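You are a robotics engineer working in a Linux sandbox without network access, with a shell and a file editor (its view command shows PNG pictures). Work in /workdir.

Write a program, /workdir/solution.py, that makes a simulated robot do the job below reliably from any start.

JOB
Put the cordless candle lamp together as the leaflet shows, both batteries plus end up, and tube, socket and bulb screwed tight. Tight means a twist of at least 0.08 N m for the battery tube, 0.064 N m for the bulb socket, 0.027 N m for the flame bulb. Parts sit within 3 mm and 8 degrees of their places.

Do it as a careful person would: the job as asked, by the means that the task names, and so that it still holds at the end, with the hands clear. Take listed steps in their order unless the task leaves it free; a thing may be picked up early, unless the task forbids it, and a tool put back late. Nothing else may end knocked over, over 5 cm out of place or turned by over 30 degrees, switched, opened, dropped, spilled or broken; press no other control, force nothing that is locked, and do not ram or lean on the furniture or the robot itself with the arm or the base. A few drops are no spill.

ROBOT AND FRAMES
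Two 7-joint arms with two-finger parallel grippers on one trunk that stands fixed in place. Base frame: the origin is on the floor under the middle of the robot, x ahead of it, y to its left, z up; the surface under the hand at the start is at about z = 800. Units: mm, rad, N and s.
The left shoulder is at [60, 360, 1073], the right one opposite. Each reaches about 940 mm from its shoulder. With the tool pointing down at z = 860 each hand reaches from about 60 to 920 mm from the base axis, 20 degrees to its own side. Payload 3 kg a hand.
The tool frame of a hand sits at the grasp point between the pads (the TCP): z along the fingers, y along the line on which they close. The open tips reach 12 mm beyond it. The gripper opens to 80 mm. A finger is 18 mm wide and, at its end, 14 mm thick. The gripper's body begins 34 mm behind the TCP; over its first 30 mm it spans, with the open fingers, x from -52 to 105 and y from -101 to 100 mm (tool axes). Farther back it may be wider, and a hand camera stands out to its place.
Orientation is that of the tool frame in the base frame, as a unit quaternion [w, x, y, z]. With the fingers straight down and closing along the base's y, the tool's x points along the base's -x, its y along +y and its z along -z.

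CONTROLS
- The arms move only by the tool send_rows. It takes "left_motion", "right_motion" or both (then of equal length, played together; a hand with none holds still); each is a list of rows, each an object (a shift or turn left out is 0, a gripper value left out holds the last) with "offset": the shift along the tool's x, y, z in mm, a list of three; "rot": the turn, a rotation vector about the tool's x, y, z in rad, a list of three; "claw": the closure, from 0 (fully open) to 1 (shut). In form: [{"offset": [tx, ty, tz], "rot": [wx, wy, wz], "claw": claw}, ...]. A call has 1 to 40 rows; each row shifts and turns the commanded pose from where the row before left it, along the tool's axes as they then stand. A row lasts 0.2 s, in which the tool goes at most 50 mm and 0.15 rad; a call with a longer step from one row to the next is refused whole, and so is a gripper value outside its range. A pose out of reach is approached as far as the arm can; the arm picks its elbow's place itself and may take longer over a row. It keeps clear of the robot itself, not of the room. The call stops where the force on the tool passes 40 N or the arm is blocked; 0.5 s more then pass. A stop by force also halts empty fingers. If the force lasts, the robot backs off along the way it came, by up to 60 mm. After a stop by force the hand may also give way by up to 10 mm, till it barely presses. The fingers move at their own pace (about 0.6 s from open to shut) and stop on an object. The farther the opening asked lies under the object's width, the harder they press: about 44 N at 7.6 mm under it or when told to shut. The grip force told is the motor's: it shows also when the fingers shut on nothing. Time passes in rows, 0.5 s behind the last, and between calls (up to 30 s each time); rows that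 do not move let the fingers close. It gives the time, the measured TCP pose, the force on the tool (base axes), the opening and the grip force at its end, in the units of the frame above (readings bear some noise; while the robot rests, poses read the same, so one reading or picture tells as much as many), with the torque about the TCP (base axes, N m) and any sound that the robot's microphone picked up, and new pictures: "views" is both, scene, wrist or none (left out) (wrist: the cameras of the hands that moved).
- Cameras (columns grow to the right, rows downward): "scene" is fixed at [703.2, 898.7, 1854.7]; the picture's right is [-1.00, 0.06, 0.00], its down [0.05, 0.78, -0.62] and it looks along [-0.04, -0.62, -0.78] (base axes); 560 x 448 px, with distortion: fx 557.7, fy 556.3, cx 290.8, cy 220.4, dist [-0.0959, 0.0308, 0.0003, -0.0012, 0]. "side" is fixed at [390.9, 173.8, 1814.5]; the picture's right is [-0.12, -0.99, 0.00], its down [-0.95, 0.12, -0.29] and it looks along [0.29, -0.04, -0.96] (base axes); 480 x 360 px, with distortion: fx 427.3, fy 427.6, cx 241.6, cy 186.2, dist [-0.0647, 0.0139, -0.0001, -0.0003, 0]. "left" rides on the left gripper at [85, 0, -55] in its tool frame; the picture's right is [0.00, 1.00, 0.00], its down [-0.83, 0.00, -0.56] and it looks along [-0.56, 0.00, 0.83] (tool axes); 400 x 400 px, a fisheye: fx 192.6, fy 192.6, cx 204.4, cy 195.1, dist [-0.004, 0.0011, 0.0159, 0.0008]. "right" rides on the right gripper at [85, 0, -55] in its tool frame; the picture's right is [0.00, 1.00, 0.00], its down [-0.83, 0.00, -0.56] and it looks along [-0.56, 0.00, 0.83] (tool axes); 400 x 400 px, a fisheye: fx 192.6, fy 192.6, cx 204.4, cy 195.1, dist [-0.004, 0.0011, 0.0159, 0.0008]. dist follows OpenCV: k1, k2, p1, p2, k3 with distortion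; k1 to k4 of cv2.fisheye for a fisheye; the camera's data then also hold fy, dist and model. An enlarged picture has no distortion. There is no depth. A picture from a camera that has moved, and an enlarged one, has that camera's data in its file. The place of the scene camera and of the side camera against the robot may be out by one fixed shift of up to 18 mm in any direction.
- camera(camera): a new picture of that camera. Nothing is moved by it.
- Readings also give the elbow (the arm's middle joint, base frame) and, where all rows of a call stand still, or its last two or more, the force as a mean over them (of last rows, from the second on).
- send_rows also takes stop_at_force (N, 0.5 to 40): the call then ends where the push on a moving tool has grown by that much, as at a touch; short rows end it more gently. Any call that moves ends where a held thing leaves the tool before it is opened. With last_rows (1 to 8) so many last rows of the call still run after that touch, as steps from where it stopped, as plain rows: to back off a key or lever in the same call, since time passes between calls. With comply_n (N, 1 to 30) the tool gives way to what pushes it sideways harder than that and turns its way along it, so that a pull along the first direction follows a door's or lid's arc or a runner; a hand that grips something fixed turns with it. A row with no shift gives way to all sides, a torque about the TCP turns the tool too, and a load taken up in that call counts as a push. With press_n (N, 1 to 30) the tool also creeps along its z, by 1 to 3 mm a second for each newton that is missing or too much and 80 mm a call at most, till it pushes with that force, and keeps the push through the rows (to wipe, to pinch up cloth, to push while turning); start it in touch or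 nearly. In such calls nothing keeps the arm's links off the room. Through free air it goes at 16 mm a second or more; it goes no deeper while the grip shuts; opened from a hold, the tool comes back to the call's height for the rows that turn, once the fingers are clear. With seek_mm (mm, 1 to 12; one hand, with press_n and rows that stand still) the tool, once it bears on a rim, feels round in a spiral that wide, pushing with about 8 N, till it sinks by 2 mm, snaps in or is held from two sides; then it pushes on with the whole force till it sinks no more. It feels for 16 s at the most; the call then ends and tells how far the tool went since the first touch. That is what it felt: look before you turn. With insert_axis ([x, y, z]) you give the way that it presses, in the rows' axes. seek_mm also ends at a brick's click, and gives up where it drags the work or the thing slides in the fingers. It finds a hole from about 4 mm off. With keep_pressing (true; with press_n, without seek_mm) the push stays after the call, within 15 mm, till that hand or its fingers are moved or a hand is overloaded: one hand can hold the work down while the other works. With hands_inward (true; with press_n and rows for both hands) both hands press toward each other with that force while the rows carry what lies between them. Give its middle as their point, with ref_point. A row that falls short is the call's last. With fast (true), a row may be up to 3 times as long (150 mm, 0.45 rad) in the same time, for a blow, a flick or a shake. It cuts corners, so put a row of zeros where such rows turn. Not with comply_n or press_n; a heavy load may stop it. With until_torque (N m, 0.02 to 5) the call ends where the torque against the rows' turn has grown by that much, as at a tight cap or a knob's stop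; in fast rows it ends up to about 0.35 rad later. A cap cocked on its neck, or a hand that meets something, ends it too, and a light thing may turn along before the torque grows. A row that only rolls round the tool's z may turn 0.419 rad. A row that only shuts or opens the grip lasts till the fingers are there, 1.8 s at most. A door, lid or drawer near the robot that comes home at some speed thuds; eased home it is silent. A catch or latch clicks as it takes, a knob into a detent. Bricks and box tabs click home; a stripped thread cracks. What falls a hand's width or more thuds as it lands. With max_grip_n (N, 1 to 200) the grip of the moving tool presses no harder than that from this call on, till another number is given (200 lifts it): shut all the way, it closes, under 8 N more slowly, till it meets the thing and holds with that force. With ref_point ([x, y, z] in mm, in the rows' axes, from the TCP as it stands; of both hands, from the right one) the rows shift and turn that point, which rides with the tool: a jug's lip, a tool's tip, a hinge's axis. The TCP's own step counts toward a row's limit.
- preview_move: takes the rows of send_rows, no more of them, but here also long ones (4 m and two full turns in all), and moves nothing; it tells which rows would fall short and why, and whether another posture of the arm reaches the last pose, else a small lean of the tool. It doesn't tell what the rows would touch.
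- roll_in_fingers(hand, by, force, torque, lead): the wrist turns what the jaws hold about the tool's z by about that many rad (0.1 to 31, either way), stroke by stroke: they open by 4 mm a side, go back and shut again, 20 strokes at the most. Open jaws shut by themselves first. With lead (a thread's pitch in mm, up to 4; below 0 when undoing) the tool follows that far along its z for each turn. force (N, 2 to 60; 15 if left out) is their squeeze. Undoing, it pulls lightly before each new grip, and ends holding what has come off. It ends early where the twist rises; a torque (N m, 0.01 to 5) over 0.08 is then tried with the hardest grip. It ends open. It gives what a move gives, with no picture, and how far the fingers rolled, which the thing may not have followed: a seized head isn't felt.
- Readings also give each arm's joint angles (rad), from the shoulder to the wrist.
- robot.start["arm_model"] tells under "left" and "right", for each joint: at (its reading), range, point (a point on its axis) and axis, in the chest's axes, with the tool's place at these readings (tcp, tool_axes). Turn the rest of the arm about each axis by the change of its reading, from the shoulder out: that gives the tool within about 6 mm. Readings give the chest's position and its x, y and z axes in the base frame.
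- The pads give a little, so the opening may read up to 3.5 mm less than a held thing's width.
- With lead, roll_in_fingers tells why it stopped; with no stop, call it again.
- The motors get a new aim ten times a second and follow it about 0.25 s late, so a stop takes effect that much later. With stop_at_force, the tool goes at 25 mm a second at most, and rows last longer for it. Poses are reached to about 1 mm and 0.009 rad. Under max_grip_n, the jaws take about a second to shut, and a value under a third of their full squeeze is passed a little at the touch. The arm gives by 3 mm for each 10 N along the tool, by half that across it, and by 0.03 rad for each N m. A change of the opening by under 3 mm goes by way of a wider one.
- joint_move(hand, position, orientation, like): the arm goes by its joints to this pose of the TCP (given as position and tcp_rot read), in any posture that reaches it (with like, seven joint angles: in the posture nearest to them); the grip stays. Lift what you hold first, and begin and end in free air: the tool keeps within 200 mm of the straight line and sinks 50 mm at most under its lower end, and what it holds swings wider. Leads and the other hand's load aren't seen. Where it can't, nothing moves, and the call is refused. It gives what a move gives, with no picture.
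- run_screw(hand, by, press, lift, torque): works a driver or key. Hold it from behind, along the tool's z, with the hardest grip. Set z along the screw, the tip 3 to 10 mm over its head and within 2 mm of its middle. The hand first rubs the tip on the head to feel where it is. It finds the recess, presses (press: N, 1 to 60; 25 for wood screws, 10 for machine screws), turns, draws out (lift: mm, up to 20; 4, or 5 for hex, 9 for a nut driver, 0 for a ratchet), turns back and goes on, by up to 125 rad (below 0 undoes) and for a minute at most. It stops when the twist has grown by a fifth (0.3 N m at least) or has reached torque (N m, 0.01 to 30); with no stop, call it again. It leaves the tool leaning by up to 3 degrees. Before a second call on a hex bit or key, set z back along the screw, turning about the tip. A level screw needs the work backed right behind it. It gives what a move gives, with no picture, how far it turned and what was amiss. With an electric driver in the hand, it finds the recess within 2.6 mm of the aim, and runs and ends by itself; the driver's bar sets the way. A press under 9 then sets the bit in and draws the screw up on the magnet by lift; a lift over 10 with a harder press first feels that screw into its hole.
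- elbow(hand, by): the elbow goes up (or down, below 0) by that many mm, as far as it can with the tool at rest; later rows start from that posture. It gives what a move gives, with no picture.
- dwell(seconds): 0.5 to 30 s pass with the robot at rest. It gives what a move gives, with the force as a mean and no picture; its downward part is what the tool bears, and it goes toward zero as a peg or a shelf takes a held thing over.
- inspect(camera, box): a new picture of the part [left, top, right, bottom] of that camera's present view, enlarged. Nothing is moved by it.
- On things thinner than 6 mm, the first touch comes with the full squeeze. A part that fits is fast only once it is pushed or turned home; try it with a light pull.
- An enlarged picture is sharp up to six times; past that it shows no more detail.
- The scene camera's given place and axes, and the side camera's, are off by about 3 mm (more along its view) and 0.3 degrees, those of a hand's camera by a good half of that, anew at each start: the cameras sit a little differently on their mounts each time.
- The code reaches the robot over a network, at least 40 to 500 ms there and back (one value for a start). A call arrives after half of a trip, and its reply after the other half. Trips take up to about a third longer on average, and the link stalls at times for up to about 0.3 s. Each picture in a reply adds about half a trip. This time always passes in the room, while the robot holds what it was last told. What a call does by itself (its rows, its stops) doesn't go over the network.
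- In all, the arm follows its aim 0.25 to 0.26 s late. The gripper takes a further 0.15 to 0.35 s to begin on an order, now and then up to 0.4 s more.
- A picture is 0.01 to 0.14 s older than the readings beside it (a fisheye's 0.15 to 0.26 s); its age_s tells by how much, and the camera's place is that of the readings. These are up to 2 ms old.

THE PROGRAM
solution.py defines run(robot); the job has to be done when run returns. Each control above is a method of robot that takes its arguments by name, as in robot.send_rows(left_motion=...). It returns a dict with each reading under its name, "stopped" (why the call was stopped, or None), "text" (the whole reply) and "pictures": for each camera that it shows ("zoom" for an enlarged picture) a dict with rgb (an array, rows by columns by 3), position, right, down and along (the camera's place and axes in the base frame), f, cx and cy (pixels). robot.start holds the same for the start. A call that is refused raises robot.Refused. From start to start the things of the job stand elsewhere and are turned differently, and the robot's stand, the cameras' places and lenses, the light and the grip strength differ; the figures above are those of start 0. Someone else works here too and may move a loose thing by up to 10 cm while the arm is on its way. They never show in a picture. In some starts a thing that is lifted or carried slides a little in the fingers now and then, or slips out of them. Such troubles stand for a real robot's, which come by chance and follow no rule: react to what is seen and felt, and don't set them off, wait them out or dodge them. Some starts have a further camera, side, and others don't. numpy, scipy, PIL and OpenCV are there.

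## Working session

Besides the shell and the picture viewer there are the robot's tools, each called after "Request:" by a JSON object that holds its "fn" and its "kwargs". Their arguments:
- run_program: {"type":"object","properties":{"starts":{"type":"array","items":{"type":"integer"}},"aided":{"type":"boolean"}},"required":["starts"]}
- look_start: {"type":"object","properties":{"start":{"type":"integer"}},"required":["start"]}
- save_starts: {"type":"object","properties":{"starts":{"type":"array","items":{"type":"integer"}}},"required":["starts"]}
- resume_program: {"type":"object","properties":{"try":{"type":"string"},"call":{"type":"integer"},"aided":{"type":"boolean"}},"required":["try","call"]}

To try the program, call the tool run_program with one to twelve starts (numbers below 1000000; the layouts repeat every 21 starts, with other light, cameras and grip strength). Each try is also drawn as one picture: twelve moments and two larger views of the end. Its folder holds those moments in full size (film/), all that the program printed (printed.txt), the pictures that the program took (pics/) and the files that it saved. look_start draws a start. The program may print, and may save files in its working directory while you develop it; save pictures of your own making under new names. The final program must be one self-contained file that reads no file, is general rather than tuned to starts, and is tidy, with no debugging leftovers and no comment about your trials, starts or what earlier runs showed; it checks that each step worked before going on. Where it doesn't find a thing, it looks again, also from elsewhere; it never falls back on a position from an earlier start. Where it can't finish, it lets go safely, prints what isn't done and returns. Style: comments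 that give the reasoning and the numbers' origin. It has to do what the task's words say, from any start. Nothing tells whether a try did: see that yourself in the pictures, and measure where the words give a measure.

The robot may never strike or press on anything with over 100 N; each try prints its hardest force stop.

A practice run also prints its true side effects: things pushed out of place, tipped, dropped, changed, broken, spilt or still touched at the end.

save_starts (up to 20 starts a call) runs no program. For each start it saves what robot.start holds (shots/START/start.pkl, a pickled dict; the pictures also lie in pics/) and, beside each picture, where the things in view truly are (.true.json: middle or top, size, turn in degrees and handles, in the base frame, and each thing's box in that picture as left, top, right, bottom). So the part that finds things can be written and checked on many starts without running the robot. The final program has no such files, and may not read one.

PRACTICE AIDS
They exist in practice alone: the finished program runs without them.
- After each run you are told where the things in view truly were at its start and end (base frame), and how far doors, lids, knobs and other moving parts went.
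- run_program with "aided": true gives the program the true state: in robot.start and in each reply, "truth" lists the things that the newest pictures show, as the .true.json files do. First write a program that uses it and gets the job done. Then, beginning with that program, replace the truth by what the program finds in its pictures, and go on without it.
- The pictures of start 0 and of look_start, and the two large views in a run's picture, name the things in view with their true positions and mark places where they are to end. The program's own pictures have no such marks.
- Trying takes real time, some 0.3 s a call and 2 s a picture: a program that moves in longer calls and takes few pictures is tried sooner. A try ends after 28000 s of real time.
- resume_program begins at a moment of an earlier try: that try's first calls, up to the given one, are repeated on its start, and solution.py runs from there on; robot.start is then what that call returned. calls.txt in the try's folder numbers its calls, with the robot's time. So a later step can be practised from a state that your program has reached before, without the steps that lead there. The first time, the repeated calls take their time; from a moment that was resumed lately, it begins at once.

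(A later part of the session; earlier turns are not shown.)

```bash
cd /workdir; cat src/0_head.py src/1_vision.py | head -420
```

```text
"""Put the cordless candle lamp together in the order of its leaflet.

The hand cameras find the parts on the sideboard. Each part is gripped, measured in the
fingers, set on the lamp by touch, screwed tight where it has a thread, and then looked at.
All lengths are in mm, angles in rad, forces in N and torques in N m.
"""
import itertools
from contextlib import suppress
from dataclasses import dataclass, replace
from functools import cache, cached_property

import cv2
import numpy as np
from scipy.spatial.transform import Rotation

TABLE = 800.0                      # height of the sideboard's top, from the task
UP = np.array([0.0, 0.0, 1.0])


class Trouble(Exception):
    """A step did not work out; the text says what was seen or felt."""


def unit(vector):
    return vector / np.maximum(np.linalg.norm(vector, axis=-1, keepdims=True), 1e-9)


def turn(rotation_vector):
    return Rotation.from_rotvec(rotation_vector).as_matrix()


def heading(angle):
    return np.stack([np.cos(angle), np.sin(angle), 0.0 * angle], -1)


def spokes(angles, sides):
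    return np.stack([np.cos(angles), np.sin(angles)], -1) @ sides


def square_to(vectors, axes):
    """The unit vectors along what is left of these vectors without their share along the axes."""
    return unit(vectors - axes * np.sum(vectors * axes, -1, keepdims=True))


def grid(*axes):
    """All combinations of the given values, one to a row."""
    return np.stack(np.meshgrid(*axes, indexing="ij"), -1).reshape(-1, len(axes))


def span(reach, step):
    """Values from -reach to reach, zero among them, at most a step apart."""
    count = int(np.ceil(reach / step))
    return np.linspace(-reach, reach, 2 * count + 1)


# ---------------------------------------------------------------------------------------------
# The parts
# ---------------------------------------------------------------------------------------------

# Colours are bits, so that a surface can allow several. Upright metal mirrors the blue top and
# the room, which takes it anywhere between brass, olive and grey.
BLUE, CYAN, GREY, BRASS, WOOD, AMBER, GREEN, RED = (1 << bit for bit in range(8))
METAL = BRASS | GREY | GREEN
GOLD = BRASS | GREEN               # the fringe of a highlight on brass
HOLLY = GREEN | RED | CYAN         # leaves, berries, and dark leaves against the top
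ANY = 255


@dataclass(frozen=True)
class Kind:
    """A part's shape: all of them are round about one axis. Heights count from its lower end."""
    name: str
    outline: tuple          # (height, radius, colour of the stretch that ends here), bottom to top
    rims: tuple             # (height, radius) of the circles that show as sharp edges
    bore: float             # radius of the opening in its upper end
    mark: tuple             # (colour, height) of the patch by which it is spotted
    grip: float             # height at which the pads' middle takes it
    leeway: float = 0.0     # they can take it this much lower when it lies on its side
    slope: float = 0.0      # of its axis when it does, from the outline

    @property
    def height(self):
        return self.outline[-1][0]

    @property
    def widest(self):
        return max(point[1] for point in self.outline)

    @property
    def width(self):
        return 2 * self.radius(self.grip)

    def radius(self, height):
        heights, radii, _ = zip(*self.outline)
        return np.interp(height, heights, radii, left=0.0, right=0.0)


# The sizes were measured on enlarged side views of the parts.
FOOT = Kind("foot",
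            ((0, 47, METAL), (4, 47, METAL), (7, 43, GOLD), (16, 16, GOLD), (22, 12.5, GOLD),
             (27, 17, GOLD), (30, 17, GOLD), (30.1, 3.7, GOLD), (40, 3.7, GOLD)),
            ((4, 47), (30, 17), (40, 3.7)), 0.0, (BRASS, 10), 28.5)
TUBE = Kind("battery tube",
            ((0, 16, METAL), (13.9, 16, METAL), (14, 16, BRASS), (14.1, 9.5, BRASS), (120, 9.5, GREY)),
            ((0, 16), (14, 16), (120, 9.3), (120, 8)), 8.0, (BRASS, 14), 107, 80, -0.06)
BATTERY = Kind("battery",
               ((0, 6.3, CYAN), (1, 7.1, CYAN), (36, 7.1, CYAN), (48, 7.1, GREY), (48.9, 6.1, GREY), (49, 2.5, GREY),
                (50, 2.5, GREY)),
               ((1, 7.1), (36, 7.1), (48, 7.1), (50, 2.5)), 0.0, (CYAN, 16), 43, 34)
SLEEVE = Kind("candle sleeve",
              ((0, 12.5, RED), (96, 12.5, RED)),
              ((0, 12.5), (96, 12.5), (96, 10.5)), 10.5, (RED, 48), 84, 72)
RING = Kind("holly ring",
            ((0, 26, HOLLY), (14.6, 26, HOLLY)),
            ((14.6, 26), (14.6, 13.45), (0, 13.45)), 13.45, (GREEN, 11), 10.5, 6.4)
SOCKET = Kind("bulb socket",
              ((0, 13, METAL), (18, 13, METAL), (22, 9, BRASS)),
              ((0, 10.5), (0, 13), (18, 13), (22, 9), (22, 5.5)), 5.5, (BRASS, 20), 11)
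BULB = Kind("flame bulb",
            ((0, 2.2, METAL), (3, 4.5, METAL), (12.5, 4.6, GREY), (20, 8.5, AMBER), (27, 10.5, AMBER),
             (34, 10, AMBER), (43, 7, AMBER), (52, 3.3, AMBER), (59, 0.4, AMBER)),
            ((3, 4.5), (12.5, 4.6)), 0.0, (AMBER, 32), 26.5)


@dataclass(frozen=True)
class Step:
    """A step of the leaflet. Heights are those of the part's lower end over the table."""
    kind: Kind
    seat: float             # in the finished lamp
    meets: float = 0.0      # level with the top of what is built so far
    enters: float = 0.0     # below this it has found its way on or in
    tight: float = 0.0      # the twist that the task asks for, if it has a thread


# The heights follow from the parts' sizes and from how deep they go into each other.
STEPS = (Step(FOOT, 0), Step(TUBE, 30, 40, 37, 0.08), Step(BATTERY, 48, 150, 143), Step(BATTERY, 98, 150, 143),
         Step(SLEEVE, 44, 150, 143), Step(RING, 44, 150, 134), Step(SOCKET, 143, 150, 148, 0.064),
         Step(BULB, 154.5, 165, 162.5, 0.027))


@cache
def built(count):
    """The lamp after so many steps, as one shape: at each height, that of the widest part."""
    if count == 1:
        return FOOT
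    steps = STEPS[:count]
    levels = sorted({step.seat + point[0] for step in steps for point in step.kind.outline})
    outline = []
    for low, high in zip(levels, levels[1:]):
        middle = (low + high) / 2
        outer = max(steps, key=lambda step: step.kind.radius(middle - step.seat))
        colour = next(point[2] for point in outer.kind.outline if outer.seat + point[0] > middle)
        ledge = colour | (outline[-1][2] if outline else 0)
        outline += [(height, outer.kind.radius(height - outer.seat), tint)
                    for height, tint in ((low + 0.01, ledge), (high - 0.01, colour))]
    rims = [(step.seat + height, radius) for step in steps for height, radius in step.kind.rims]
    return replace(FOOT, name="lamp", outline=tuple(outline), rims=tuple(rims), bore=outer.kind.bore)


@dataclass(frozen=True, eq=False)
class Part:
    """A part in some pose: the middle of its lower end, and its axis toward the upper end."""
    kind: Kind
    base: np.ndarray
    axis: np.ndarray

    def at(self, height):
        return self.base + np.multiply.outer(height, self.axis)

    @property
    def middle(self):
        return self.at(self.kind.height / 2)

    @property
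    def level(self):
        """The height of its lowest point over the table."""
        lean = np.linalg.norm(self.axis[:2])
        return min(self.at(height)[2] - radius * lean for height, radius, _ in self.kind.outline) - TABLE

    @property
    def upright(self):
        return self.axis[2] > 0.98

    @property
    def on_end(self):
        return abs(self.axis[2]) > 0.98

    @property
    def bearing(self):
        return np.arctan2(self.axis[1], self.axis[0])

    def shifted(self, shift):
        return replace(self, base=self.base + shift)

    def swung(self, rotation_vector, pivot):
        swing = turn(rotation_vector)
        return Part(self.kind, pivot + swing @ (self.base - pivot), swing @ self.axis)

    def carried(self, position, rotation):
        """The same part, given in a tool's frame, in the frame in which the tool has this pose."""
        return Part(self.kind, position + rotation @ self.base, rotation @ self.axis)

    def seen_from(self, position, rotation):
        return Part(self.kind, (self.base - position) @ rotation, self.axis @ rotation)

    def sides(self, toward):
        """Two unit vectors square to the axis and to each other, the first facing `toward`."""
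        first = square_to(toward, self.axis)
        return np.array([first, np.cross(self.axis, first)])

    @cached_property
    def any_sides(self):
        return self.sides(np.eye(3)[np.abs(self.axis).argmin()])

    def circle(self, height, radius, count=20):
        return self.at(height) + radius * spokes(np.arange(count) * 2 * np.pi / count, self.any_sides)

    @cached_property
    def skin(self):
        """Points on the surface, about 9 mm apart: closer than the thinnest piece of a hand."""
        heights = np.union1d([point[0] for point in self.kind.outline], np.arange(0, self.kind.height, 9.0))
        return np.vstack([self.circle(height, radius, max(8, int(0.7 * radius)))
                          for height, radius in zip(heights, self.kind.radius(heights))])

    def contains(self, points, margin=0.0):
        height = (points - self.base) @ self.axis
        radius = self.kind.radius(height)
        return (radius > 0) & (np.linalg.norm(points - self.at(height), axis=-1) < radius + margin)

    def blocks(self, points):
        """Whether these points lie well within the part's wall, not in its bore."""
        off_axis = np.linalg.norm(np.cross(points - self.base, self.axis), axis=-1)
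        return self.contains(points, -0.3) & (off_axis > self.kind.bore + 0.3 * (self.kind.bore > 0))


def standing(kind, x, y, height=0.0):
    return Part(kind, np.array([x, y, TABLE + height]), UP)


def lying(kind, x, y, bearing, dip=0.0, level=0.0):
    """A part on its side, with its middle over a place and its upper end toward a bearing. With a dip,
    that end is tipped down so much more."""
    axis = np.cos(kind.slope - dip) * heading(bearing) + np.sin(kind.slope - dip) * UP
    part = Part(kind, np.array([x, y, TABLE]) - kind.height / 2 * axis, axis)
    return part.shifted((level - part.level) * UP)


def stood_up(part):
    return standing(part.kind, *part.middle[:2], part.level)


def at_rest(part):
    """How a part settles that is let go of on the table, perhaps tipped on an edge."""
    x, y = part.middle[:2]
    return standing(part.kind, x, y) if part.axis[2] > 0.9 else lying(part.kind, x, y, part.bearing)


def socket_rests(socket):
    """The socket can stand on either end, or lie level or tipped by 7 degrees toward its top."""
    ways = [(0.0, np.pi / 2), *grid(np.arange(10) * np.pi / 5, [0.0, np.radians(7)])]
    return [stood_up(socket), *(lying(SOCKET, *socket.middle[:2], *way, socket.level) for way in ways)]



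# ---------------------------------------------------------------------------------------------
# Pictures
# ---------------------------------------------------------------------------------------------

CAMERA_PLACE = np.array([85.0, 0.0, -55.0])     # in the tool frame, from the task
CAMERA_AXES = unit(np.array([[0.0, 1.0, 0.0], [-0.8268, 0.0, -0.5625], [-0.5625, 0.0, 0.8268]]))

# Each colour is a short line in the plane (log red/green, log blue/green), with a width. The
# plane's origin is the sideboard's blue, which takes out the camera's cast and the light; the
# lines were read off pixels of the parts themselves.
HUES = ((BLUE, (-0.03, 0.02), (0.03, -0.03), 0.07), (CYAN, (-0.30, 0.06), (-0.80, 0.15), 0.10),
        (GREY, (0.15, -0.17), (0.28, -0.38), 0.07), (BRASS, (0.36, -0.62), (0.50, -1.25), 0.06),
        (WOOD, (0.47, -0.58), (0.52, -0.64), 0.05), (AMBER, (0.57, -0.90), (0.62, -1.40), 0.05),
        (GREEN, (-0.30, -0.80), (-0.10, -0.50), 0.13), (GREEN, (-0.25, -0.75), (0.10, -0.70), 0.10),
        (RED, (1.20, -0.25), (2.40, -0.25), 0.25))
HUE_STEP, HUE_LIMIT = 0.02, 2.6


def hue_chart():
    """The colour of each cell of that plane: the nearest line's, counted in its widths."""
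    steps = span(HUE_LIMIT, HUE_STEP)
    cells = grid(steps, steps)
    distances = []
    for _, start, end, width in HUES:
        along = np.subtract(end, start)
        share = np.clip((cells - start) @ along / (along @ along), 0, 1)
        distances.append(np.linalg.norm(cells - start - np.outer(share, along), axis=1) / width)
    chart = np.array([hue[0] for hue in HUES], np.uint8)[np.argmin(distances, 0)]
    return np.where(np.min(distances, 0) < 3, chart, 0).astype(np.uint8).reshape(len(steps), -1)


HUE_CHART = hue_chart()


def table_colour(picture):
    """The median of the clearly blue pixels; the sideboard is the only large blue thing."""
    pixels = picture["rgb"].reshape(-1, 3) + 4.0
    blue = pixels[(pixels[:, 2] > 1.3 * pixels[:, 0]) & (pixels[:, 2] > 30)]
    if len(blue) < 0.03 * len(pixels):
        raise Trouble("the sideboard is not in view")
    return np.median(blue, axis=0)


class View:
    """A picture of a hand's camera, with the pose that the tool had when it was taken."""

    def __init__(self, picture, opening, offset=np.zeros(3), mount_error=np.zeros(3), balance=None):
        self.picture = picture
        self.rgb = picture["rgb"].astype(np.float32)
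        self.size = np.array(self.rgb.shape[1::-1])
        self.axes = np.array([picture["right"], picture["down"], picture["along"]], float)
        # The given place is the tool's pose with the nominal mount, but for a steady offset from
        # the arm's own readings; so it tells that pose too.
        self.tool_rotation = Rotation.from_matrix(self.axes.T @ CAMERA_AXES).as_matrix()
        self.tool_position = picture["position"] + offset - self.tool_rotation @ CAMERA_PLACE
        self.eye = self.tool_position + self.tool_rotation @ (CAMERA_PLACE + mount_error)
        self.centre = np.array([picture["cx"], picture["cy"]]) - 0.5    # pixels count from their middles here
        self.focal = np.array([picture["f"], picture.get("fy", picture["f"])])
        self.lens = picture["dist"] if picture.get("model") == "fisheye" else None
        self.open = self.past_hand(opening)
        self.colours = None if balance is None else self.classify(balance)
        self.slopes = {}

    def bent(self, angle):
        """How far from the centre, in focal lengths, a ray at this angle to the axis lands."""
        if self.lens is None:
            return np.tan(np.minimum(angle, 1.5))
        return angle * (1 + sum(k * np.minimum(angle, 1.3) ** (2 * n + 2) for n, k in enumerate(self.lens)))

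    def project(self, points):
        local = (points - self.eye) @ self.axes.T
        off = np.maximum(np.hypot(local[..., 0], local[..., 1]), 1e-9)
        scale = self.bent(np.arctan2(off, local[..., 2])) / off
        return self.centre + self.focal * local[..., :2] * scale[..., None]

    def on_level(self, pixels, z):
        """Where the rays of these pixels meet the level plane at height z."""
        flat = (pixels - self.centre) / self.focal
        angles = np.linspace(0, 1.4, 600)
        angle = np.interp(np.linalg.norm(flat, axis=-1, keepdims=True), self.bent(angles), angles)
        rays = np.concatenate([unit(flat) * np.sin(angle), np.cos(angle)], -1) @ self.axes
        return self.eye + rays * (z - self.eye[2]) / np.minimum(rays[..., 2:], -1e-3)

    def pixel_size(self, point):
        pair = self.project(np.array([point, point + self.axes[0]]))
        return 1 / np.linalg.norm(pair[1] - pair[0])

    def read(self, image, points):
        """The pixels of an image of this view at these points in space, 0 outside it."""
        pixels = np.round(self.project(points)).astype(int)
        inside = ((pixels >= 0) & (pixels < self.size)).all(-1)
        pixels = np.clip(pixels, 0, self.size - 1)
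        return image[pixels[..., 1], pixels[..., 0]] * inside

    def fill(self, image, points, value):
        """Paint the convex outline of some points."""
        pixels = np.clip(self.project(points), -4000, 4000)
        cv2.fillConvexPoly(image, cv2.convexHull(np.round(16 * pixels).astype(np.int32)), int(value), shift=4)

    def paint(self, image, part, value=None, swell=0.0):
        """Paint a part stretch by stretch, far end first, in its colours or with one value."""
        outline = part.kind.outline
        eye_height = (self.eye - part.base) @ part.axis
        stretches = sorted(zip(outline, outline[1:]), key=lambda ends: -abs(ends[0][0] + ends[1][0] - 2 * eye_height))
        for low, high in stretches:
            ends = np.vstack([part.circle(height, radius + swell) for height, radius, _ in (low, high)])
            self.fill(image, ends, high[2] if value is None else value)
        if value is None and part.kind.bore and not 0 < eye_height < part.kind.height:
            self.fill(image, part.circle(np.clip(eye_height, 0, part.kind.height), part.kind.bore), ANY)

    def past_hand(self, opening):
        """The mask of the pixels that show the room, not the hand or the lens's black rim."""
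        mask = np.ones(self.rgb.shape[:2], np.uint8)
        palm = [(22, 22, y, y + 20, -35, -35) for y in range(-110, 110, 20)]
        for box in [*finger_boxes(opening), *palm]:
            corners = grid(box[:2], box[2:4], box[4:])
            if box in palm:
                corners = np.vstack([corners, corners + (0, 0, -45)])
            self.fill(mask, self.tool_position + corners @ self.tool_rotation.T, 0)
        if self.lens is not None:
            mask[cv2.blur(self.rgb.max(2), (3, 3)) < 8] = 0
        return cv2.erode(mask, np.ones((3, 3), np.uint8))

    def hide(self, parts):
        """Leave out the pixels that these parts cover."""
        for part in parts:
            self.paint(self.open, part, 0, swell=1.5)

    def classify(self, balance):
        logs = np.log((cv2.GaussianBlur(self.rgb, (0, 0), 0.6) + 4) / balance)
        cells = np.clip((logs - logs[..., 1:2] + HUE_LIMIT) / HUE_STEP + 0.5, 0, len(HUE_CHART) - 1).astype(int)
        return HUE_CHART[cells[..., 0], cells[..., 2]]

    def edge_strength(self, points, directions, blur):
        """From 0 to 1, how clear an edge runs along these directions at the points (any number
        of sets of them). A step of 12 grey levels counts half, so faint edges have their say."""
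        blur = round(max(blur, 1.0), 1)
        if blur not in self.slopes:
            smooth = cv2.GaussianBlur(self.rgb, (0, 0), blur)
            across, down = (cv2.Sobel(smooth, cv2.CV_32F, x, 1 - x, scale=2.5 * blur / 8) for x in (1, 0))
            self.slopes[blur] = np.dstack([(across ** 2).mean(2), (across * down).mean(2), (down ** 2).mean(2)])
        pixels = self.project(points).astype(np.float32)
        middle = points[len(points) // 2]
        x, y = unit(self.project(middle + 0.1 * directions) - self.project(middle)).T
        xx, xy, yy = np.moveaxis(cv2.remap(self.slopes[blur], pixels, None, cv2.INTER_LINEAR), -1, 0)
        crossing = np.maximum(xx * y * y - 2 * xy * x * y + yy * x * x, 0)
        step = np.maximum(np.sqrt(crossing) - np.sqrt(np.maximum(xx + yy - crossing, 0)), 0)
        return step / (step + 12)


def edges_of(part, view, others=()):
    """Points and directions of the rims and flanks that the view sees of a part."""
    points, directions = [], []
    to_eye = view.eye - part.base
    eye_height, sides = to_eye @ part.axis, part.sides(to_eye)
    eye_distance = max(np.linalg.norm(view.eye - part.at(eye_height)), 1e-3)
```

```bash
cd /workdir; cat src/0_head.py src/1_vision.py | tail -n +421; cat src/2_room.py
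```

```text
    for height, radius in part.kind.rims:
        angles = np.linspace(0, 2 * np.pi, int(np.clip(4 * radius, 16, 90)), endpoint=False)
        points.append(part.at(height) + radius * spokes(angles, sides))
        directions.append(spokes(angles + np.pi / 2, sides))
    # The line of sight grazes each stretch at some angle round the axis. Between the stretches the
    # contour runs round the part, which is all there is of it when the bulb is seen end on.
    levels, radii, _ = np.transpose(part.kind.outline)
    slopes = np.diff(radii) / np.diff(levels)
    grazing = np.arccos(np.clip((radii[1:] + slopes * (eye_height - levels[1:])) / eye_distance, -1, 1))
    for n, side in itertools.product(range(len(slopes)), (-1, 1)):
        heights, spoke = np.arange(levels[n] + 1, levels[n + 1], 2.0), spokes(side * grazing[n], sides)
        if np.sin(grazing[n]) > 0.3:
            points.append(part.at(heights) + np.outer(part.kind.radius(heights), spoke))
            directions.append(np.tile(unit(part.axis + slopes[n] * spoke), (len(heights), 1)))
        if n and part.kind is BULB:
            angles = side * np.arange(*np.sort(grazing[n - 1:n + 1]), 1.5 / radii[n])[1:]
            points.append(part.at(levels[n]) + radii[n] * spokes(angles, sides))
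            directions.append(spokes(angles + np.pi / 2, sides))
    points, directions = np.vstack(points), np.vstack(directions)
    sight_lines = points + np.multiply.outer(np.geomspace(0.7, 150, 70), unit(view.eye - points))
    seen = view.read(view.open, points) > 0
    for body in (part, *others):
        seen &= ~body.blocks(sight_lines).any(0)
    return points[seen], directions[seen]


def align(view, edges, reach, finest=0.2, doubt=0.003):
    """Fit a model to the picture's edges by searching grids that get ever finer.

    edges(values) gives the model's points and directions, and how each value moves the points.
    Each value is searched as far as its reach; a little doubt for each mm keeps those near zero
    that the picture does not tell. Returns the values and the mean edge strength.
    """
    reach = np.array(reach, float)
    values = np.zeros(len(reach))
    while True:
        points, directions, motions = edges(values)
        if len(points) < 12:
            return values, 0.0
        step = max(reach.max() / (12 if len(reach) < 3 else 6), finest / 2)
        trials = grid(*(span(one, step) for one in reach))
        blur = max(0.8 * step, finest) / view.pixel_size(points.mean(0))
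        scores = view.edge_strength(points + np.tensordot(trials, motions, 1), directions, blur).mean(1)
        best = np.argmax(scores - doubt * np.linalg.norm(values + trials, axis=1))
        values = values + trials[best]
        if step <= finest / 2:
            return values, scores[best]
        reach = np.minimum(reach, 2 * step)


def fit(view, part, shifts, reach, swing=None, others=(), above=-np.inf):
    """Shift a part along some directions till its edges above some z fit best. With swing, as
    (axis, height of the pivot on the part, greatest angle), it is turned as well."""
    normal, height, angle = swing or (UP, 0.0, 0.0)
    lever = max(height, part.kind.widest)       # turns the angle into mm at the lower end

    def moved(values):
        return part.swung(normal * values[-1] / lever, part.at(height)).shifted(values[:-1] @ shifts)

    def edges(values):
        trial = moved(values if swing else np.append(values, 0.0))
        points, along = edges_of(trial, view, others)
        points, along = points[points[:, 2] > above], along[points[:, 2] > above]
        swinging = [np.cross(normal, points - trial.at(height)) / lever] if swing else []
        return points, along, np.array([*sliding(points, shifts), *swinging])

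    values, strength = align(view, edges, [reach] * len(shifts) + [angle * lever] * bool(swing))
    return moved(values if swing else np.append(values, 0.0)), strength


def explained(view, part):
    """How many pixels of edge a part explains. Unlike the mean strength, this does not favour a pose
    in which it is seen end on, with its faint flanks hidden."""
    points, along = edges_of(part, view)
    if not len(points):
        return 0.0
    lengths = np.linalg.norm(view.project(points + along) - view.project(points), axis=1)
    return view.edge_strength(points[None], along, 0.2 / view.pixel_size(points.mean(0)))[0] @ lengths


def sliding(points, directions):
    return np.array([np.tile(direction, (len(points), 1)) for direction in directions])


def cap_strength(view, battery):
    """How clearly the rim and the nub of a battery's plus end show; it has 1 mm of play in the tube."""
    angles = np.arange(24) * np.pi / 12
    points = np.vstack([battery.at(height) + radius * heading(angles) for height, radius in battery.kind.rims[-2:]])
    along = np.tile(heading(angles + np.pi / 2), (2, 1))
    return align(view, lambda shift: (points + shift, along, sliding(points, np.eye(3))), (1.5, 1.5, 2))[1]


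def by_berries(ring, views):
    """The ring, turned over if the views show that its berries are at the other end. They cover an
    eighth of their side; the other side is bare. Views from about edge on have no say."""
    vote = 0.0
    for view in views:
        facing = unit(view.eye - ring.middle) @ ring.axis
        side = np.vstack([ring.circle(RING.height * (facing > 0), radius, 90) for radius in (17, 19, 21, 23)])
        if abs(facing) > 0.3 and view.read(view.open, side).mean() > 0.5:
            vote += facing * (view.read(view.colours == RED, side).mean() - 0.04)
    return ring if vote >= 0 else Part(RING, ring.at(RING.height), -ring.axis)


def find_mount_error(view):
    """How far the camera sits from its nominal place, from the pads of the fully open hand.

    The lines are the pad's sharp borders in the tool frame, as the mean of many cameras has them.
    """
    lines = np.array([[(8.3, 50.1, -4.5), (8.3, 50.1, 6)], [(8.3, 41.5, 9.9), (8.3, 48.5, 9.9)],
                      [(7, 48.4, -6), (-7, 48.4, -6)], [(-8.3, 41.5, -6), (-8.3, 47, -6)],
                      [(-8.3, 40, -5), (-8.3, 40, -1)]])
    lines = np.vstack([lines, lines * (1, -1, 1)]) @ view.tool_rotation.T
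    points = view.tool_position + np.linspace(lines[:, 0], lines[:, 1], 8).reshape(-1, 3)
    directions = np.tile(unit(lines[:, 1] - lines[:, 0]), (8, 1))
    axes = view.tool_rotation.T
    return align(view, lambda error: (points - error @ axes, directions, -sliding(points, axes)), (6, 6, 6), 0.1, 0.0)


def likeness(part, view):
    """How well the picture's colours bear a part out, and how much of it the view could show.

    The first is the share of its outline that has the right colour (a geometric mean, so that
    each of its colours has to be there), less the share of a 3 mm band around it that has the
    part's mark too: a patch of something larger is not the part.
    """
    ends = [part.circle(height, part.kind.widest + 3, 8) for height in (0, part.kind.height)]
    corners = view.project(np.vstack(ends))
    low, high = np.clip([corners.min(0) - 2, corners.max(0) + 3], 0, view.size).astype(int)
    shown = view.read(view.open, part.skin).mean()
    if shown < 0.15 or (high - low).min() < 3:
        return 0.0, 0.0
    window = np.s_[low[1]:high[1], low[0]:high[0]]
    canvas = np.zeros_like(view.open)
    view.paint(canvas, part)
    expected, colours, seen = canvas[window], view.colours[window], view.open[window] > 0
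    width = 2 * int(np.clip(3 / view.pixel_size(part.middle), 2, 12)) + 1
    band = (cv2.dilate(expected, np.ones((width, width), np.uint8)) > 0) & (expected == 0) & seen
    hits, weights = [0.01], [1e-9]
    for colour in set(np.unique(expected[seen])) - {0, ANY}:
        patch = colours[(expected == colour) & seen]
        hits.append(max(np.mean(patch & colour > 0), 0.01))
        weights.append(np.sqrt(len(patch)))
    spill = np.mean(colours[band] == part.kind.mark[0]) if band.any() else 0.0
    return np.exp(np.average(np.log(hits), weights=weights)) - spill, shown


def patches(view, colour, z):
    """Middles and areas of the picture's patches of one colour, taken to lie at height z."""
    mask = ((view.colours == colour) & (view.open > 0)).astype(np.uint8)
    mask = cv2.morphologyEx(mask, cv2.MORPH_CLOSE, np.ones((3, 3), np.uint8))
    _, _, stats, middles = cv2.connectedComponentsWithStats(mask)
    for pixels, middle in zip(stats[1:, cv2.CC_STAT_AREA], middles[1:]):
        if pixels >= 6:
            point = view.on_level(middle, z)
            yield point, pixels * view.pixel_size(point) ** 2


# ---------------------------------------------------------------------------------------------
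# What stands where
# ---------------------------------------------------------------------------------------------

CELL = 2.0                                      # of the map of the table
MAP_X, MAP_Y = np.arange(400, 1150, CELL), np.arange(-800, 900, CELL)    # more than the arms reach
LEAFLET_WIDTH, LEAFLET_DEPTH = 420.0, 195.0     # an A3 sheet on an easel, measured
LEAFLET_PROFILE = ((0, 130, 145, LEAFLET_DEPTH), (3, 267, 267, 30))      # depth against height
BLOCK_HEIGHT = 20.0
OTHER_HEIGHT = 100.0                            # allowed for things of unknown shape
SPOTTED = 0.35                                  # least likeness of a part that counts as seen


class Room:
    """The sideboard's top and the things on it that have to stay as they are."""

    def __init__(self, views):
        self.cells = grid(MAP_X, MAP_Y, [TABLE]).reshape(len(MAP_X), len(MAP_Y), 3)
        seen = np.any([view.read(view.open, self.cells) for view in views], 0)
        blue = self.coloured(views, BLUE, 0) > 0
        top = max(self.regions(blue, 10), key=np.sum, default=None)
        if top is None:
            raise Trouble("the sideboard's top is not in view")
        rows, columns = top.sum(1), top.sum(0)
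        self.front, self.back = MAP_X[rows > 0.15 * rows.max()][[0, -1]]
        self.right, self.left = MAP_Y[columns > 0.15 * columns.max()][[0, -1]]
        self.leaflet = self.find_leaflet(seen * (2.0 * blue - 1))
        self.points = self.leaflet_points()
        self.boxes = []
        # What else hides the top from all sides over more than 50 mm is the foot, told by its
        # brass, or the wooden block, or some other thing.
        covered = seen & ~blue & self.holds(self.cells, 4)
        brass, wood = self.coloured(views, BRASS, 10), self.coloured(views, WOOD, BLOCK_HEIGHT)
        for region in self.regions(covered, 50):
            if brass[region].mean() < 0.4:
                outline = cv2.minAreaRect(self.cells[region][:, :2].astype(np.float32))
                self.add_box(outline, BLOCK_HEIGHT if wood[region].mean() > 0.4 else OTHER_HEIGHT)

    def coloured(self, views, colour, height):
        """For each cell, the share of the views with it in sight that show this colour there."""
        points = self.cells + height * UP
        votes = sum(view.read(view.open * (view.colours == colour), points).astype(float) for view in views)
        return votes / np.maximum(sum(view.read(view.open, points) for view in views), 1)

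    @staticmethod
    def regions(mask, least_width):
        disc = cv2.getStructuringElement(cv2.MORPH_ELLIPSE, (int(least_width / CELL) | 1,) * 2)
        count, labels = cv2.connectedComponents(cv2.morphologyEx(mask.astype(np.uint8), cv2.MORPH_OPEN, disc))
        return [labels == label for label in range(1, count)]

    def find_leaflet(self, blueness):
        """The middle of the sheet's lower edge and the level direction in which it leans away.

        That edge is a line of the sheet's width with bare top before it and beyond its ends. The right
        end has the say, since the sheet hides some of the top beyond its left end from the lookouts.
        """
        offsets = span(LEAFLET_WIDTH / 2 + 30, CELL)
        offsets = grid(offsets, offsets).reshape(len(offsets), -1, 2)
        best = (0.6, None)
        for angle in span(0.8, 0.02):
            away = heading(angle)
            depth, leftward = offsets @ away[:2], offsets @ (-away[1], away[0])
            outside = np.abs(leftward) - LEAFLET_WIDTH / 2
            before = (depth < 0) & (depth > -12) & (outside < 0)
            behind = (depth > 0) & (depth < 12) & (outside < 0)
            beyond = ((depth > 0) & (depth < 12) & (outside > 0) & (outside < 24)) * np.where(leftward < 0, 4, 1)
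            pattern = 0.4 * before / before.sum() - 0.4 * behind / behind.sum() + 0.2 * beyond / beyond.sum()
            scores = cv2.filter2D(blueness, -1, pattern) * (self.cells[..., 0] < self.back - 100)
            if scores.max() > best[0]:
                best = (scores.max(), (self.cells.reshape(-1, 3)[scores.argmax()], away))
        return best[1]

    def leaflet_points(self):
        if self.leaflet is None:
            return np.zeros((0, 3))
        middle, away = self.leaflet
        depth, along, height = grid(np.arange(0, LEAFLET_DEPTH, 6), span(LEAFLET_WIDTH / 2 + 3, 14), [0]).T
        height = np.interp(depth, *LEAFLET_PROFILE)
        ends = np.abs(along) > LEAFLET_WIDTH / 2
        sheet = middle + np.outer(depth, away) + np.outer(along, np.cross(UP, away)) + np.outer(height, UP)
        flanks = (sheet[ends] - np.multiply.outer(np.arange(14, 270, 14), UP)[:, None]).reshape(-1, 3)
        return np.vstack([sheet, flanks[flanks[:, 2] > TABLE]])

    def add_box(self, outline, height):
        (x, y), size, degrees = outline
        middle, half, axes = np.array([x, y, TABLE]), np.add(size, 2) / 2, turn(np.radians(degrees) * UP)
        local = grid(span(half[0], 10), span(half[1], 10), np.arange(height, 0, -14))
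        outer = (np.abs(local[:, :2]) > half - 1).any(1) | (local[:, 2] == height)
        self.points = np.vstack([self.points, middle + local[outer] @ axes.T])
        self.boxes.append((middle, half, axes, height))

    def holds(self, points, margin=0.0):
        """Whether these points lie over the bare top, with a margin to its edges and to what
        stands on it. Behind the leaflet does not count."""
        x, y = points[..., 0], points[..., 1]
        inside = np.min([x - self.front, self.back - x, y - self.right, self.left - y], 0) > margin
        if self.leaflet is not None:
            middle, away = self.leaflet
            beside = np.abs((points - middle) @ np.cross(UP, away)) - LEAFLET_WIDTH / 2
            inside &= np.maximum(beside, (middle - points) @ away) > margin
        return inside & (self.off_boxes(points) > margin)

    def off_boxes(self, points, tallest=np.inf):
        return np.min([(np.abs((points - middle) @ axes[:, :2]) - half).max(-1)
                       for middle, half, axes, height in self.boxes if height <= tallest], 0, initial=np.inf)

    def bears(self, point, level):
        """Whether a part can rest about here at this level, which is the table's or the block's."""
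        return self.holds(point, -10) if level < BLOCK_HEIGHT / 2 else self.off_boxes(point, BLOCK_HEIGHT) < 10

    def hide_leaflet(self, view):
        """Leave out the sheet's pixels: its drawings have the colours of the parts."""
        if self.leaflet is not None:
            middle, away = self.leaflet
            top = LEAFLET_PROFILE[0][1] * away + LEAFLET_PROFILE[1][1] * UP
            mesh = grid(span(LEAFLET_WIDTH / 2, 21), np.linspace(0, 1, 9))
            corners = (middle + mesh @ np.array([np.cross(UP, away), top])).reshape(-1, 9, 3)
            for row, column in itertools.product(range(len(corners) - 1), range(8)):
                view.fill(view.open, corners[row:row + 2, column:column + 2].reshape(-1, 3), 0)


def backing(part, views):
    """The part's likeness over the views, each counting by how much of it they could show."""
    scores, shown = np.transpose([likeness(part, view) for view in views])
    return scores @ shown / max(shown.sum(), 0.6)


def best_backed(pairs):
    """Of some pairs of a score and a part, that with the highest score."""
    return max(pairs, key=lambda pair: pair[0], default=(0.0, None))


def settle(part, views):
    """Move a guess about on the table till the views back it best."""
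    score = backing(part, views)
    for step in (6.0, 3.0, 1.5):
        for _ in range(4):
            trials = [part.shifted(step * heading(quarter * np.pi / 2)) for quarter in range(4)]
            if not part.upright:
                trials += [part.swung(way * step / part.kind.height * UP, part.middle) for way in (-1.5, 1.5)]
            scores = [backing(trial, views) for trial in trials]
            if max(scores) <= score:
                break
            score, part = max(scores), trials[np.argmax(scores)]
    return score, part


def apart(one, other):
    """Whether two parts could both be where they are thought to be: the axis of each is clear of the other.
    No more than 8 mm are asked, since a wide part may lean on its neighbour."""
    def within(inner, outer):
        axis = inner.at(np.linspace(1, inner.kind.height - 1, 9))
        return outer.contains(axis, min(inner.kind.radius(5), 8)).any()

    return not (within(one, other) or within(other, one))


def spot(models, views, room, others):
    """The best backed pose, with its score, for a part that is none of the others. The models are
    the ways in which it may stand or lie; each is put with its mark on every patch of that colour."""
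    kind = models[0].kind
    colour, height = kind.mark
    places = []
    for view in views:
        for point, area in patches(view, colour, models[0].at(height)[2]):
            if area > 0.25 * kind.widest ** 2 and room.bears(point, models[0].level):
                if all(np.linalg.norm(point - place) > 5 for place in places):
                    places.append(point)

    def possible(part):     # what shows beyond the front edge is on the floor
        return part.middle[0] > room.front - 3 and all(apart(part, other) for other in others)

    guesses = filter(possible, (model.shifted(place - model.at(height)) for place in places for model in models))
    guesses = sorted(guesses, key=lambda guess: -backing(guess, views))
    found = [settle(guess, views) for guess in guesses[:3 if len(models) == 1 else 6]]
    return best_backed((score, part) for score, part in found if possible(part))


def find(kind, views, room, others):
    """A part of this kind, or None. One that has slipped out of the fingers may have toppled or landed on
    the block, so that is tried too, if under two thirds of its outline bear it out standing on the table.
    How the socket rests, and which side of a flat ring is up, shows only from close by; till then they
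    are taken to stand."""
    options = [spot([standing(kind, 0, 0)], views, room, others)]
    if options[0][0] < 0.65:
        toppled = ([lying(kind, 0, 0, angle, level=level) for angle in np.arange(16) * np.pi / 8]
                   for level in (0.0, BLOCK_HEIGHT))
        options += [spot(models, views, room, others) for models in (*toppled, [standing(kind, 0, 0, BLOCK_HEIGHT)])]
    score, part = best_backed(options)
    if score < SPOTTED:
        return None
    if kind is RING and not part.upright:
        return by_berries(part, views)
    return stood_up(part) if kind is SOCKET else part
```

```bash
cd /workdir; cat src/3_hand.py
```

```text
# ---------------------------------------------------------------------------------------------
# The hand's shape and the arm's reach
# ---------------------------------------------------------------------------------------------
# A pose is six numbers: the TCP, the tool's lean from straight down as a level rotation vector,
# and its yaw. The yaw is not wrapped, so it also tells which way round the wrist is wound.

PAD = 3.0           # the grooves in the pads cross this far beyond the TCP
FULL_OPEN = 80.0
# As (x, x, y, y, z, z) in the tool frame, from the task and side views of a hand: the palm, the
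# box on its back, the camera, the camera's bracket, the wrist and the lug on the wrist.
HAND_BOXES = ((-21, 21, -103, 103, -130, -34), (-54, -21, -19, 19, -86, -43), (74, 111, -24, 24, -86, -48),
              (21, 80, -24, 24, -102, -68), (-45, 45, -45, 45, -300, -103), (-62, 0, -92, 0, -160, -110))
UPPER_ARM, FOREARM = 326.6, 392.8       # from the joints' places in the arm model
WRIST_DROP, WRIST_OFFSET = 207.0, 88.0
FOREARM_KINK = 0.21                     # between the forearm's joint axis and its line
FOREARM_RADIUS, FOREARM_BULGE = 60.0, 78.0      # the wrist's housing stands out to one side
WIND = (-1.75, 3.3)                     # the last joint's range, less a third of a rad at each end


def finger_boxes(opening):
    """Tip and shank of both fingers, in the same form."""
    inner = opening / 2
    return [(-x, x, *sorted((side * (inner + near), side * (inner + far))), back, front)
            for side in (-1, 1) for x, near, far, back, front in ((10, 0, 15, -7, 12), (13, 8, 27, -36, -7))]


def rotation_of(poses):
    poses = np.asarray(poses)
    return turn(poses[..., [3, 4, 5]] * (1, 1, 0)) @ turn(poses[..., [3, 4, 5]] * UP) * (-1, 1, -1)


def poses_for(point, local, yaws, tilts):
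    """Poses with these yaws, tilted about the tool's y, that put a point of the tool on `point`."""
    yaws, tilts = np.broadcast_arrays(yaws, tilts)
    poses = np.stack([0 * yaws, 0 * yaws, 0 * yaws, tilts * np.sin(yaws), -tilts * np.cos(yaws), yaws], -1)
    poses[..., :3] = point - rotation_of(poses) @ local
    return poses


def by_ends(held):
    return abs(held.axis[1]) > 0.95


def tilt_of(held, like=None):
    """The tilt of the tool with which a part in the fingers stands upright, or lies like another."""
    tilt = 0.0 if by_ends(held) else np.arctan2(-held.axis[0], -held.axis[2])
    return tilt if like is None else tilt - np.sign(tilt) * np.arccos(like.axis[2])


def shifted(poses, shifts):
    return poses + shifts @ np.eye(3, 6)


def raised(poses, by):
    return shifted(poses, np.multiply.outer(by, UP))


def between(start, end, pace):
    """Poses from one to another; pace(gone, left) gives the length of each step. The steps also
    keep under the 0.15 rad that a row may turn."""
    length = max(np.linalg.norm(end[:3] - start[:3]), 1e-6)
    angle = np.linalg.norm(end[3:5] - start[3:5]) + abs(end[5] - start[5])
    longest = 0.135 * length / max(angle, 1e-9)
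    gone = [0.0]
    while gone[-1] < length:
        gone.append(min(gone[-1] + min(pace(gone[-1], length - gone[-1]), longest), length))
    return start + np.outer(np.array(gone[1:]) / length, end - start)


def line(start, end):
    """A straight way that starts gently and ends in short rows, which are met more exactly."""
    return between(start, end, lambda gone, left: min(45, 8 + gone, 1 + 0.6 * left))


class Reach:
    """What poses an arm can take, by a plain model with the elbow up."""

    def __init__(self, shoulder, sign):
        self.shoulder = shoulder
        self.sign = sign        # the arms mirror each other: +1 right, -1 left

    def wrist(self, poses):
        tool = rotation_of(poses)[..., 2]
        flange = poses[..., :3] - WRIST_DROP * tool
        return flange - WRIST_OFFSET * square_to(flange - self.shoulder, tool)

    def spare(self, poses):
        """How much farther the arm could stretch."""
        return UPPER_ARM + FOREARM - np.linalg.norm(self.wrist(poses) - self.shoulder, axis=-1)

    def forearm(self, poses):
        """Unit vectors along the forearm and square to it, downward."""
        line = self.wrist(poses) - self.shoulder
        length = np.linalg.norm(line, axis=-1, keepdims=True)
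        cosine = (length ** 2 + FOREARM ** 2 - UPPER_ARM ** 2) / (2 * length * FOREARM)
        dip = np.arccos(np.clip(cosine, -1, 1)) + FOREARM_KINK
        along = np.cos(dip) * line / length + np.sin(dip) * square_to(-UP, line / length)
        return along, square_to(-line, along)

    def wind(self, poses):
        """How far the last joint is wound; screwing a part on lowers the yaw."""
        outward = square_to(self.forearm(poses)[0], rotation_of(poses)[..., 2])
        outward = np.einsum("...i,...ij->...j", outward, turn(poses[..., 3:] * (1, 1, 0)))
        return self.sign * (poses[..., 5] - np.arctan2(outward[..., 1], outward[..., 0]))

    def allows(self, poses, spare=4.0):
        """Also keeps the tool below the forearm's line or well beside it: the wrist bends little
        upward, and has to spin to get past that line."""
        along, below = self.forearm(poses)
        tool = rotation_of(poses)[..., 2]
        bend, swing = np.sum(tool * below, -1), np.abs(np.sum(tool * np.cross(along, below), -1))
        wind = self.wind(poses)
        return ((self.spare(poses) > spare) & ((bend > 0.06) | ((swing > 0.35) & (bend > -0.1)))
                & (wind > WIND[0] - 0.05) & (wind < WIND[1] + 0.05))

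    def pulled_in(self, poses, spare=4.0):
        """The same poses, but drawn toward the shoulder where they are out of reach."""
        for _ in range(3):
            inward = unit((self.shoulder - poses[..., :3]) * (1, 1, 0))
            poses = shifted(poses, inward * np.maximum(spare - self.spare(poses), 0)[..., None])
        return poses

    def bearing(self, point):
        return np.arctan2(point[1] - self.shoulder[1], point[0] - self.shoulder[0])

    def yaws(self, point, step=0.17):
        """The yaws that the hand can take over a point, from one end of its wind to the other."""
        return self.bearing(point) + self.sign * np.linspace(*WIND, int(np.ptp(WIND) / step) + 1)

    def yaws_along(self, part, skew=0.0):
        """Those yaws with which the fingers close across a lying part, or so much askew of that."""
        yaws = part.bearing + np.unique(grid(np.pi * np.arange(-3, 4), [-skew, skew]).sum(1).round(6))
        usable = self.yaws(part.base)
        return yaws[(yaws > usable.min()) & (yaws < usable.max())]

    def clearance(self, poses, opening, points, room, held=None):
        """For each pose, the least distance of the hand, the forearm and a held part from these
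        points, from the wall and, but for the fingers, from the table."""
        poses = np.atleast_2d(poses)
        rotations, wrists = rotation_of(poses), self.wrist(poses)
        corners = np.vstack([grid(box[:2], box[2:4], box[4:]) for box in HAND_BOXES])
        corners = poses[:, None, :3] + corners @ rotations.transpose(0, 2, 1)
        bulges = unit(np.cross(self.forearm(poses)[0], rotations[..., 2]))
        offsets = (points - wrists[:, None]).astype(np.float32)
        for way, ends in ((bulges, (0, FOREARM_BULGE)), (square_to(self.shoulder - wrists, bulges), (0, 300))):
            offsets -= np.clip(np.einsum("kni,ki->kn", offsets, way), *ends)[..., None] * way[:, None]
        forearm = np.minimum(np.linalg.norm(offsets, axis=-1).min(1, initial=np.inf),
                             wrists[:, 2] + FOREARM_BULGE * np.minimum(bulges[:, 2], 0) - TABLE)
        return np.min([room.back - corners[..., 0].max(1), corners[..., 2].min(1) - TABLE,
                       forearm - FOREARM_RADIUS, hand_gaps(poses, opening, points, held)], 0)


def hand_gaps(poses, opening, points, held=None):
    """For each pose, the least distance of these points from the hand and what it holds."""
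    offsets = points - poses[:, None, :3]
    near = (np.linalg.norm(offsets, axis=-1) < 280).any(0)
    local = (offsets[:, near] @ rotation_of(poses)).astype(np.float32)
    gaps = []
    for box in np.array([*HAND_BOXES, *finger_boxes(opening)], np.float32):
        outside = np.maximum(np.maximum(box[::2] - local, local - box[1::2]), 0)
        gaps.append(np.sqrt(np.einsum("kni,kni->kn", outside, outside)))
    if held is not None:
        height = (local - held.base) @ held.axis
        beside = np.linalg.norm(local - held.at(height), axis=-1) - held.kind.widest
        gaps.append(np.hypot(np.maximum(beside, 0), np.maximum(np.maximum(-height, height - held.kind.height), 0)))
    return np.min(gaps, axis=(0, 2), initial=100.0)


def lowest_point(pose, held):
    """How far the hand, with what it holds, reaches below the TCP."""
    points = [grid(box[:2], box[2:4], box[4:]) for box in (*HAND_BOXES, *finger_boxes(FULL_OPEN))]
    return -(np.vstack(points if held is None else [*points, held.skin]) @ rotation_of(pose)[2]).min()


class Arm:
    """One arm: its moves, its grip and its camera."""

    def __init__(self, robot, side):
        self.robot, self.side = robot, side
        start = robot.start
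        shoulder = np.array(start["arm_model"][side]["point"][0]) @ start["chest axes"] + start["chest position"]
        self.reach = Reach(shoulder, 1 if side == "right" else -1)
        self.held = None            # the part in the fingers, in the tool frame
        self.shunned = []           # grips that have failed
        self.take_readings(start)
        self.aim = self.pose        # rows add to the commanded pose, which is not told
        self.lens = start["pictures"][side]
        self.offset = self.pose[:3] - View(self.lens, self.opening).tool_position
        self.mount_error = self.balance = None

    def take_readings(self, reply):
        w, x, y, z = reply[f"{self.side}_tcp_rot"]
        rotation = Rotation.from_quat([x, y, z, w]).as_matrix()
        lean = unit(np.cross(-UP, rotation[:, 2])) * np.arccos(np.clip(-rotation[2, 2], -1, 1))
        across = turn(-lean) @ rotation[:, 1]
        self.pose = np.array([*reply[f"{self.side}_position"], *lean[:2], np.arctan2(-across[0], across[1])])
        joints = reply[f"{self.side}_joint angles"]
        self.pose[5] -= 2 * np.pi * np.round(self.reach.sign * (joints[6] + self.reach.wind(self.pose)) / (2 * np.pi))
        self.drift = abs(joints[2])     # the upper arm's roll, zero with the elbow up
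        self.opening = reply[f"{self.side}_grip_width"]
        self.force = np.linalg.norm(reply[f"{self.side}_force"])

    def rows_to(self, poses):
        poses = np.vstack([self.aim, poses])
        rotations = rotation_of(poses)
        shifts = np.einsum("ni,nij->nj", np.diff(poses[:, :3], axis=0), rotations[:-1])
        turns = Rotation.from_matrix(rotations[:-1].transpose(0, 2, 1) @ rotations[1:]).as_rotvec()
        return [{"offset": shift.tolist(), "rot": rot.tolist()} for shift, rot in zip(shifts, turns)]

    def send(self, rows, **options):
        reply = self.robot.send_rows(**{f"{self.side}_motion": rows}, **options)
        self.take_readings(reply)
        if self.held is not None and self.opening < 0.3 * self.held.kind.width:
            name, self.held, self.aim = self.held.kind.name, None, self.pose
            raise Trouble(f"the {name} left the fingers")
        return reply

    def can_follow(self, poses):
        """Ask the robot itself. A third of the poses tell as much as all."""
        poses = poses[::-1][::max(3, len(poses) // 39 + 1)][::-1]
        reply = self.robot.preview_move(**{f"{self.side}_motion": self.rows_to(poses)})
        return "row" not in str(reply.get(f"{self.side} hand would fall short"))

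    def follow(self, poses, opening=None, **options):
        """Go through these poses, a row each. Returns the last reply."""
        for first in range(0, len(poses), 39):
            chunk = poses[first:first + 39]
            last = first + 39 >= len(poses)
            rows = self.rows_to(chunk) + [{}] * last
            if opening is not None:
                rows[0]["claw"] = 1 - opening / FULL_OPEN
            reply = self.send(rows, **{name: value for name, value in options.items() if last or name != "views"})
            if reply["stopped"] or "press_n" in options:
                self.aim = self.pose
                break
            # A pose is met to about 1 mm. Within that, the reading and the sum of the rows are
            # both fair guesses of the commanded pose; beyond it, only the reading is.
            miss = self.pose - chunk[-1]
            astray = np.linalg.norm(miss[:3]) > 3 or np.abs(miss[3:]).max() > 0.015
            self.aim = chunk[-1] + miss * last * (1.0 if astray else 0.4)
        return reply

    def go(self, poses, **options):
        """Follow a way through free air, and make sure of its end. The heaviest part weighs 4 N."""
        goal, sinking = poses[-1], poses[0][2] < self.aim[2]
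        for _ in range(3):
            reply = self.follow(poses, **options)
            if reply["stopped"] or self.force > 8 or (sinking and "leant on" in reply["text"]):
                raise Trouble(f"the {self.side} arm met something")
            miss = self.pose - goal
            if np.linalg.norm(miss[:3]) < 3 and np.abs(miss[3:]).max() < 0.015:
                return reply
            if np.linalg.norm(miss[:3]) > 25:
                break
            poses = line(self.aim, goal)
        raise Trouble(f"the {self.side} arm fell {np.linalg.norm(miss[:3]):.0f} mm short")

    def move(self, goal, **options):
        return self.go(line(self.aim, goal), **options)

    def take_posture(self, joints):
        """Change to the posture nearest to these joint angles, with the tool ending where it is."""
        x, y, z, w = Rotation.from_matrix(rotation_of(self.pose)).as_quat().tolist()
        with suppress(self.robot.Refused):
            self.take_readings(self.robot.joint_move(hand=self.side, position=self.pose[:3].tolist(),
                                                     orientation=[w, x, y, z], like=joints))
            self.aim = self.pose

    def roll(self, yaw, pace=0.41, press=None, torque=None):
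        """Turn the upright tool about its z, which rows may do by 0.419 rad. Tells whether the
        torque grew by so much."""
        count = max(int(np.ceil(abs(self.aim[5] - yaw) / pace)), 1)
        rows = [{"rot": [0, 0, (self.aim[5] - yaw) / count]}] * count
        if press is None:
            reply = self.send([{"offset": [0, 0, self.aim[2] - self.pose[2]]}, *rows, {}])
        else:
            reply = self.send(rows + [{}], press_n=press, until_torque=torque)
        # A press leaves the commanded pose deeper than the real one, by 0.6 mm for each N.
        self.aim = self.pose if reply["stopped"] else raised(self.pose, -0.6 * (press or 0))
        return "torque" in (reply["stopped"] or "")

    def feel(self, goal, pace, force):
        """Go straight at `pace` mm a row till the push grows by `force`; tells if it did."""
        return bool(self.follow(between(self.aim, goal, lambda gone, left: pace), stop_at_force=force)["stopped"])

    def seek(self, direction):
        """Feel for an opening within 3 mm, pushing along a direction in the tool frame."""
        self.send([{}] * 2, press_n=6, seek_mm=3, insert_axis=direction.tolist())
        self.aim = self.pose

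    def caught(self):
        """Try the held part with a light pull. If its thread has caught, the lamp comes along with its
        4 N or more, and is let down again."""
        low = self.pose
        self.move(raised(low, 6.0))
        if self.force < 3:
            return False
        self.move(raised(low, 1.0))
        return True

    def shut(self, force):
        self.send([{"claw": 1.0}], max_grip_n=force)

    def open(self, opening):
        self.held = None
        self.send([{"claw": 1 - min(opening, FULL_OPEN) / FULL_OPEN}], max_grip_n=200)

    def holding(self, pose=None):
        """The held part in the base frame."""
        pose = self.pose if pose is None else pose
        return self.held.carried(pose[:3], rotation_of(pose))

    def calibrate(self, picture):
        error, strength = find_mount_error(View(picture, self.opening))
        if strength < 0.6:
            raise Trouble(f"the {self.side} camera does not show its fingers")
        self.mount_error, self.balance = error, table_colour(picture)

    def view(self, picture):
        return View(picture, self.opening, self.offset, self.mount_error, self.balance)

    def zoom(self, box):
        return self.view(self.robot.inspect(camera=self.side, box=box)["pictures"]["zoom"])

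    def look_at(self, points, margin=10.0):
        """An enlarged picture with these points in it, and a margin in mm around them."""
        rotation = rotation_of(self.pose)
        right, down, along = CAMERA_AXES @ rotation.T
        place = self.pose[:3] + rotation @ CAMERA_PLACE
        wide = View({**self.lens, "position": place, "right": right, "down": down, "along": along}, self.opening)
        pixels = wide.project(points)
        side = np.ptp(pixels, axis=0).max() + 2 * margin / wide.pixel_size(points.mean(0))
        side = np.clip(side, wide.size[0] / 6, 0.6 * wide.size[0])      # sharp up to six times
        corner = np.clip((pixels.min(0) + pixels.max(0) - side) / 2, 0, wide.size - side)
        return self.zoom([int(value) for value in (*corner, *(corner + side))])
```

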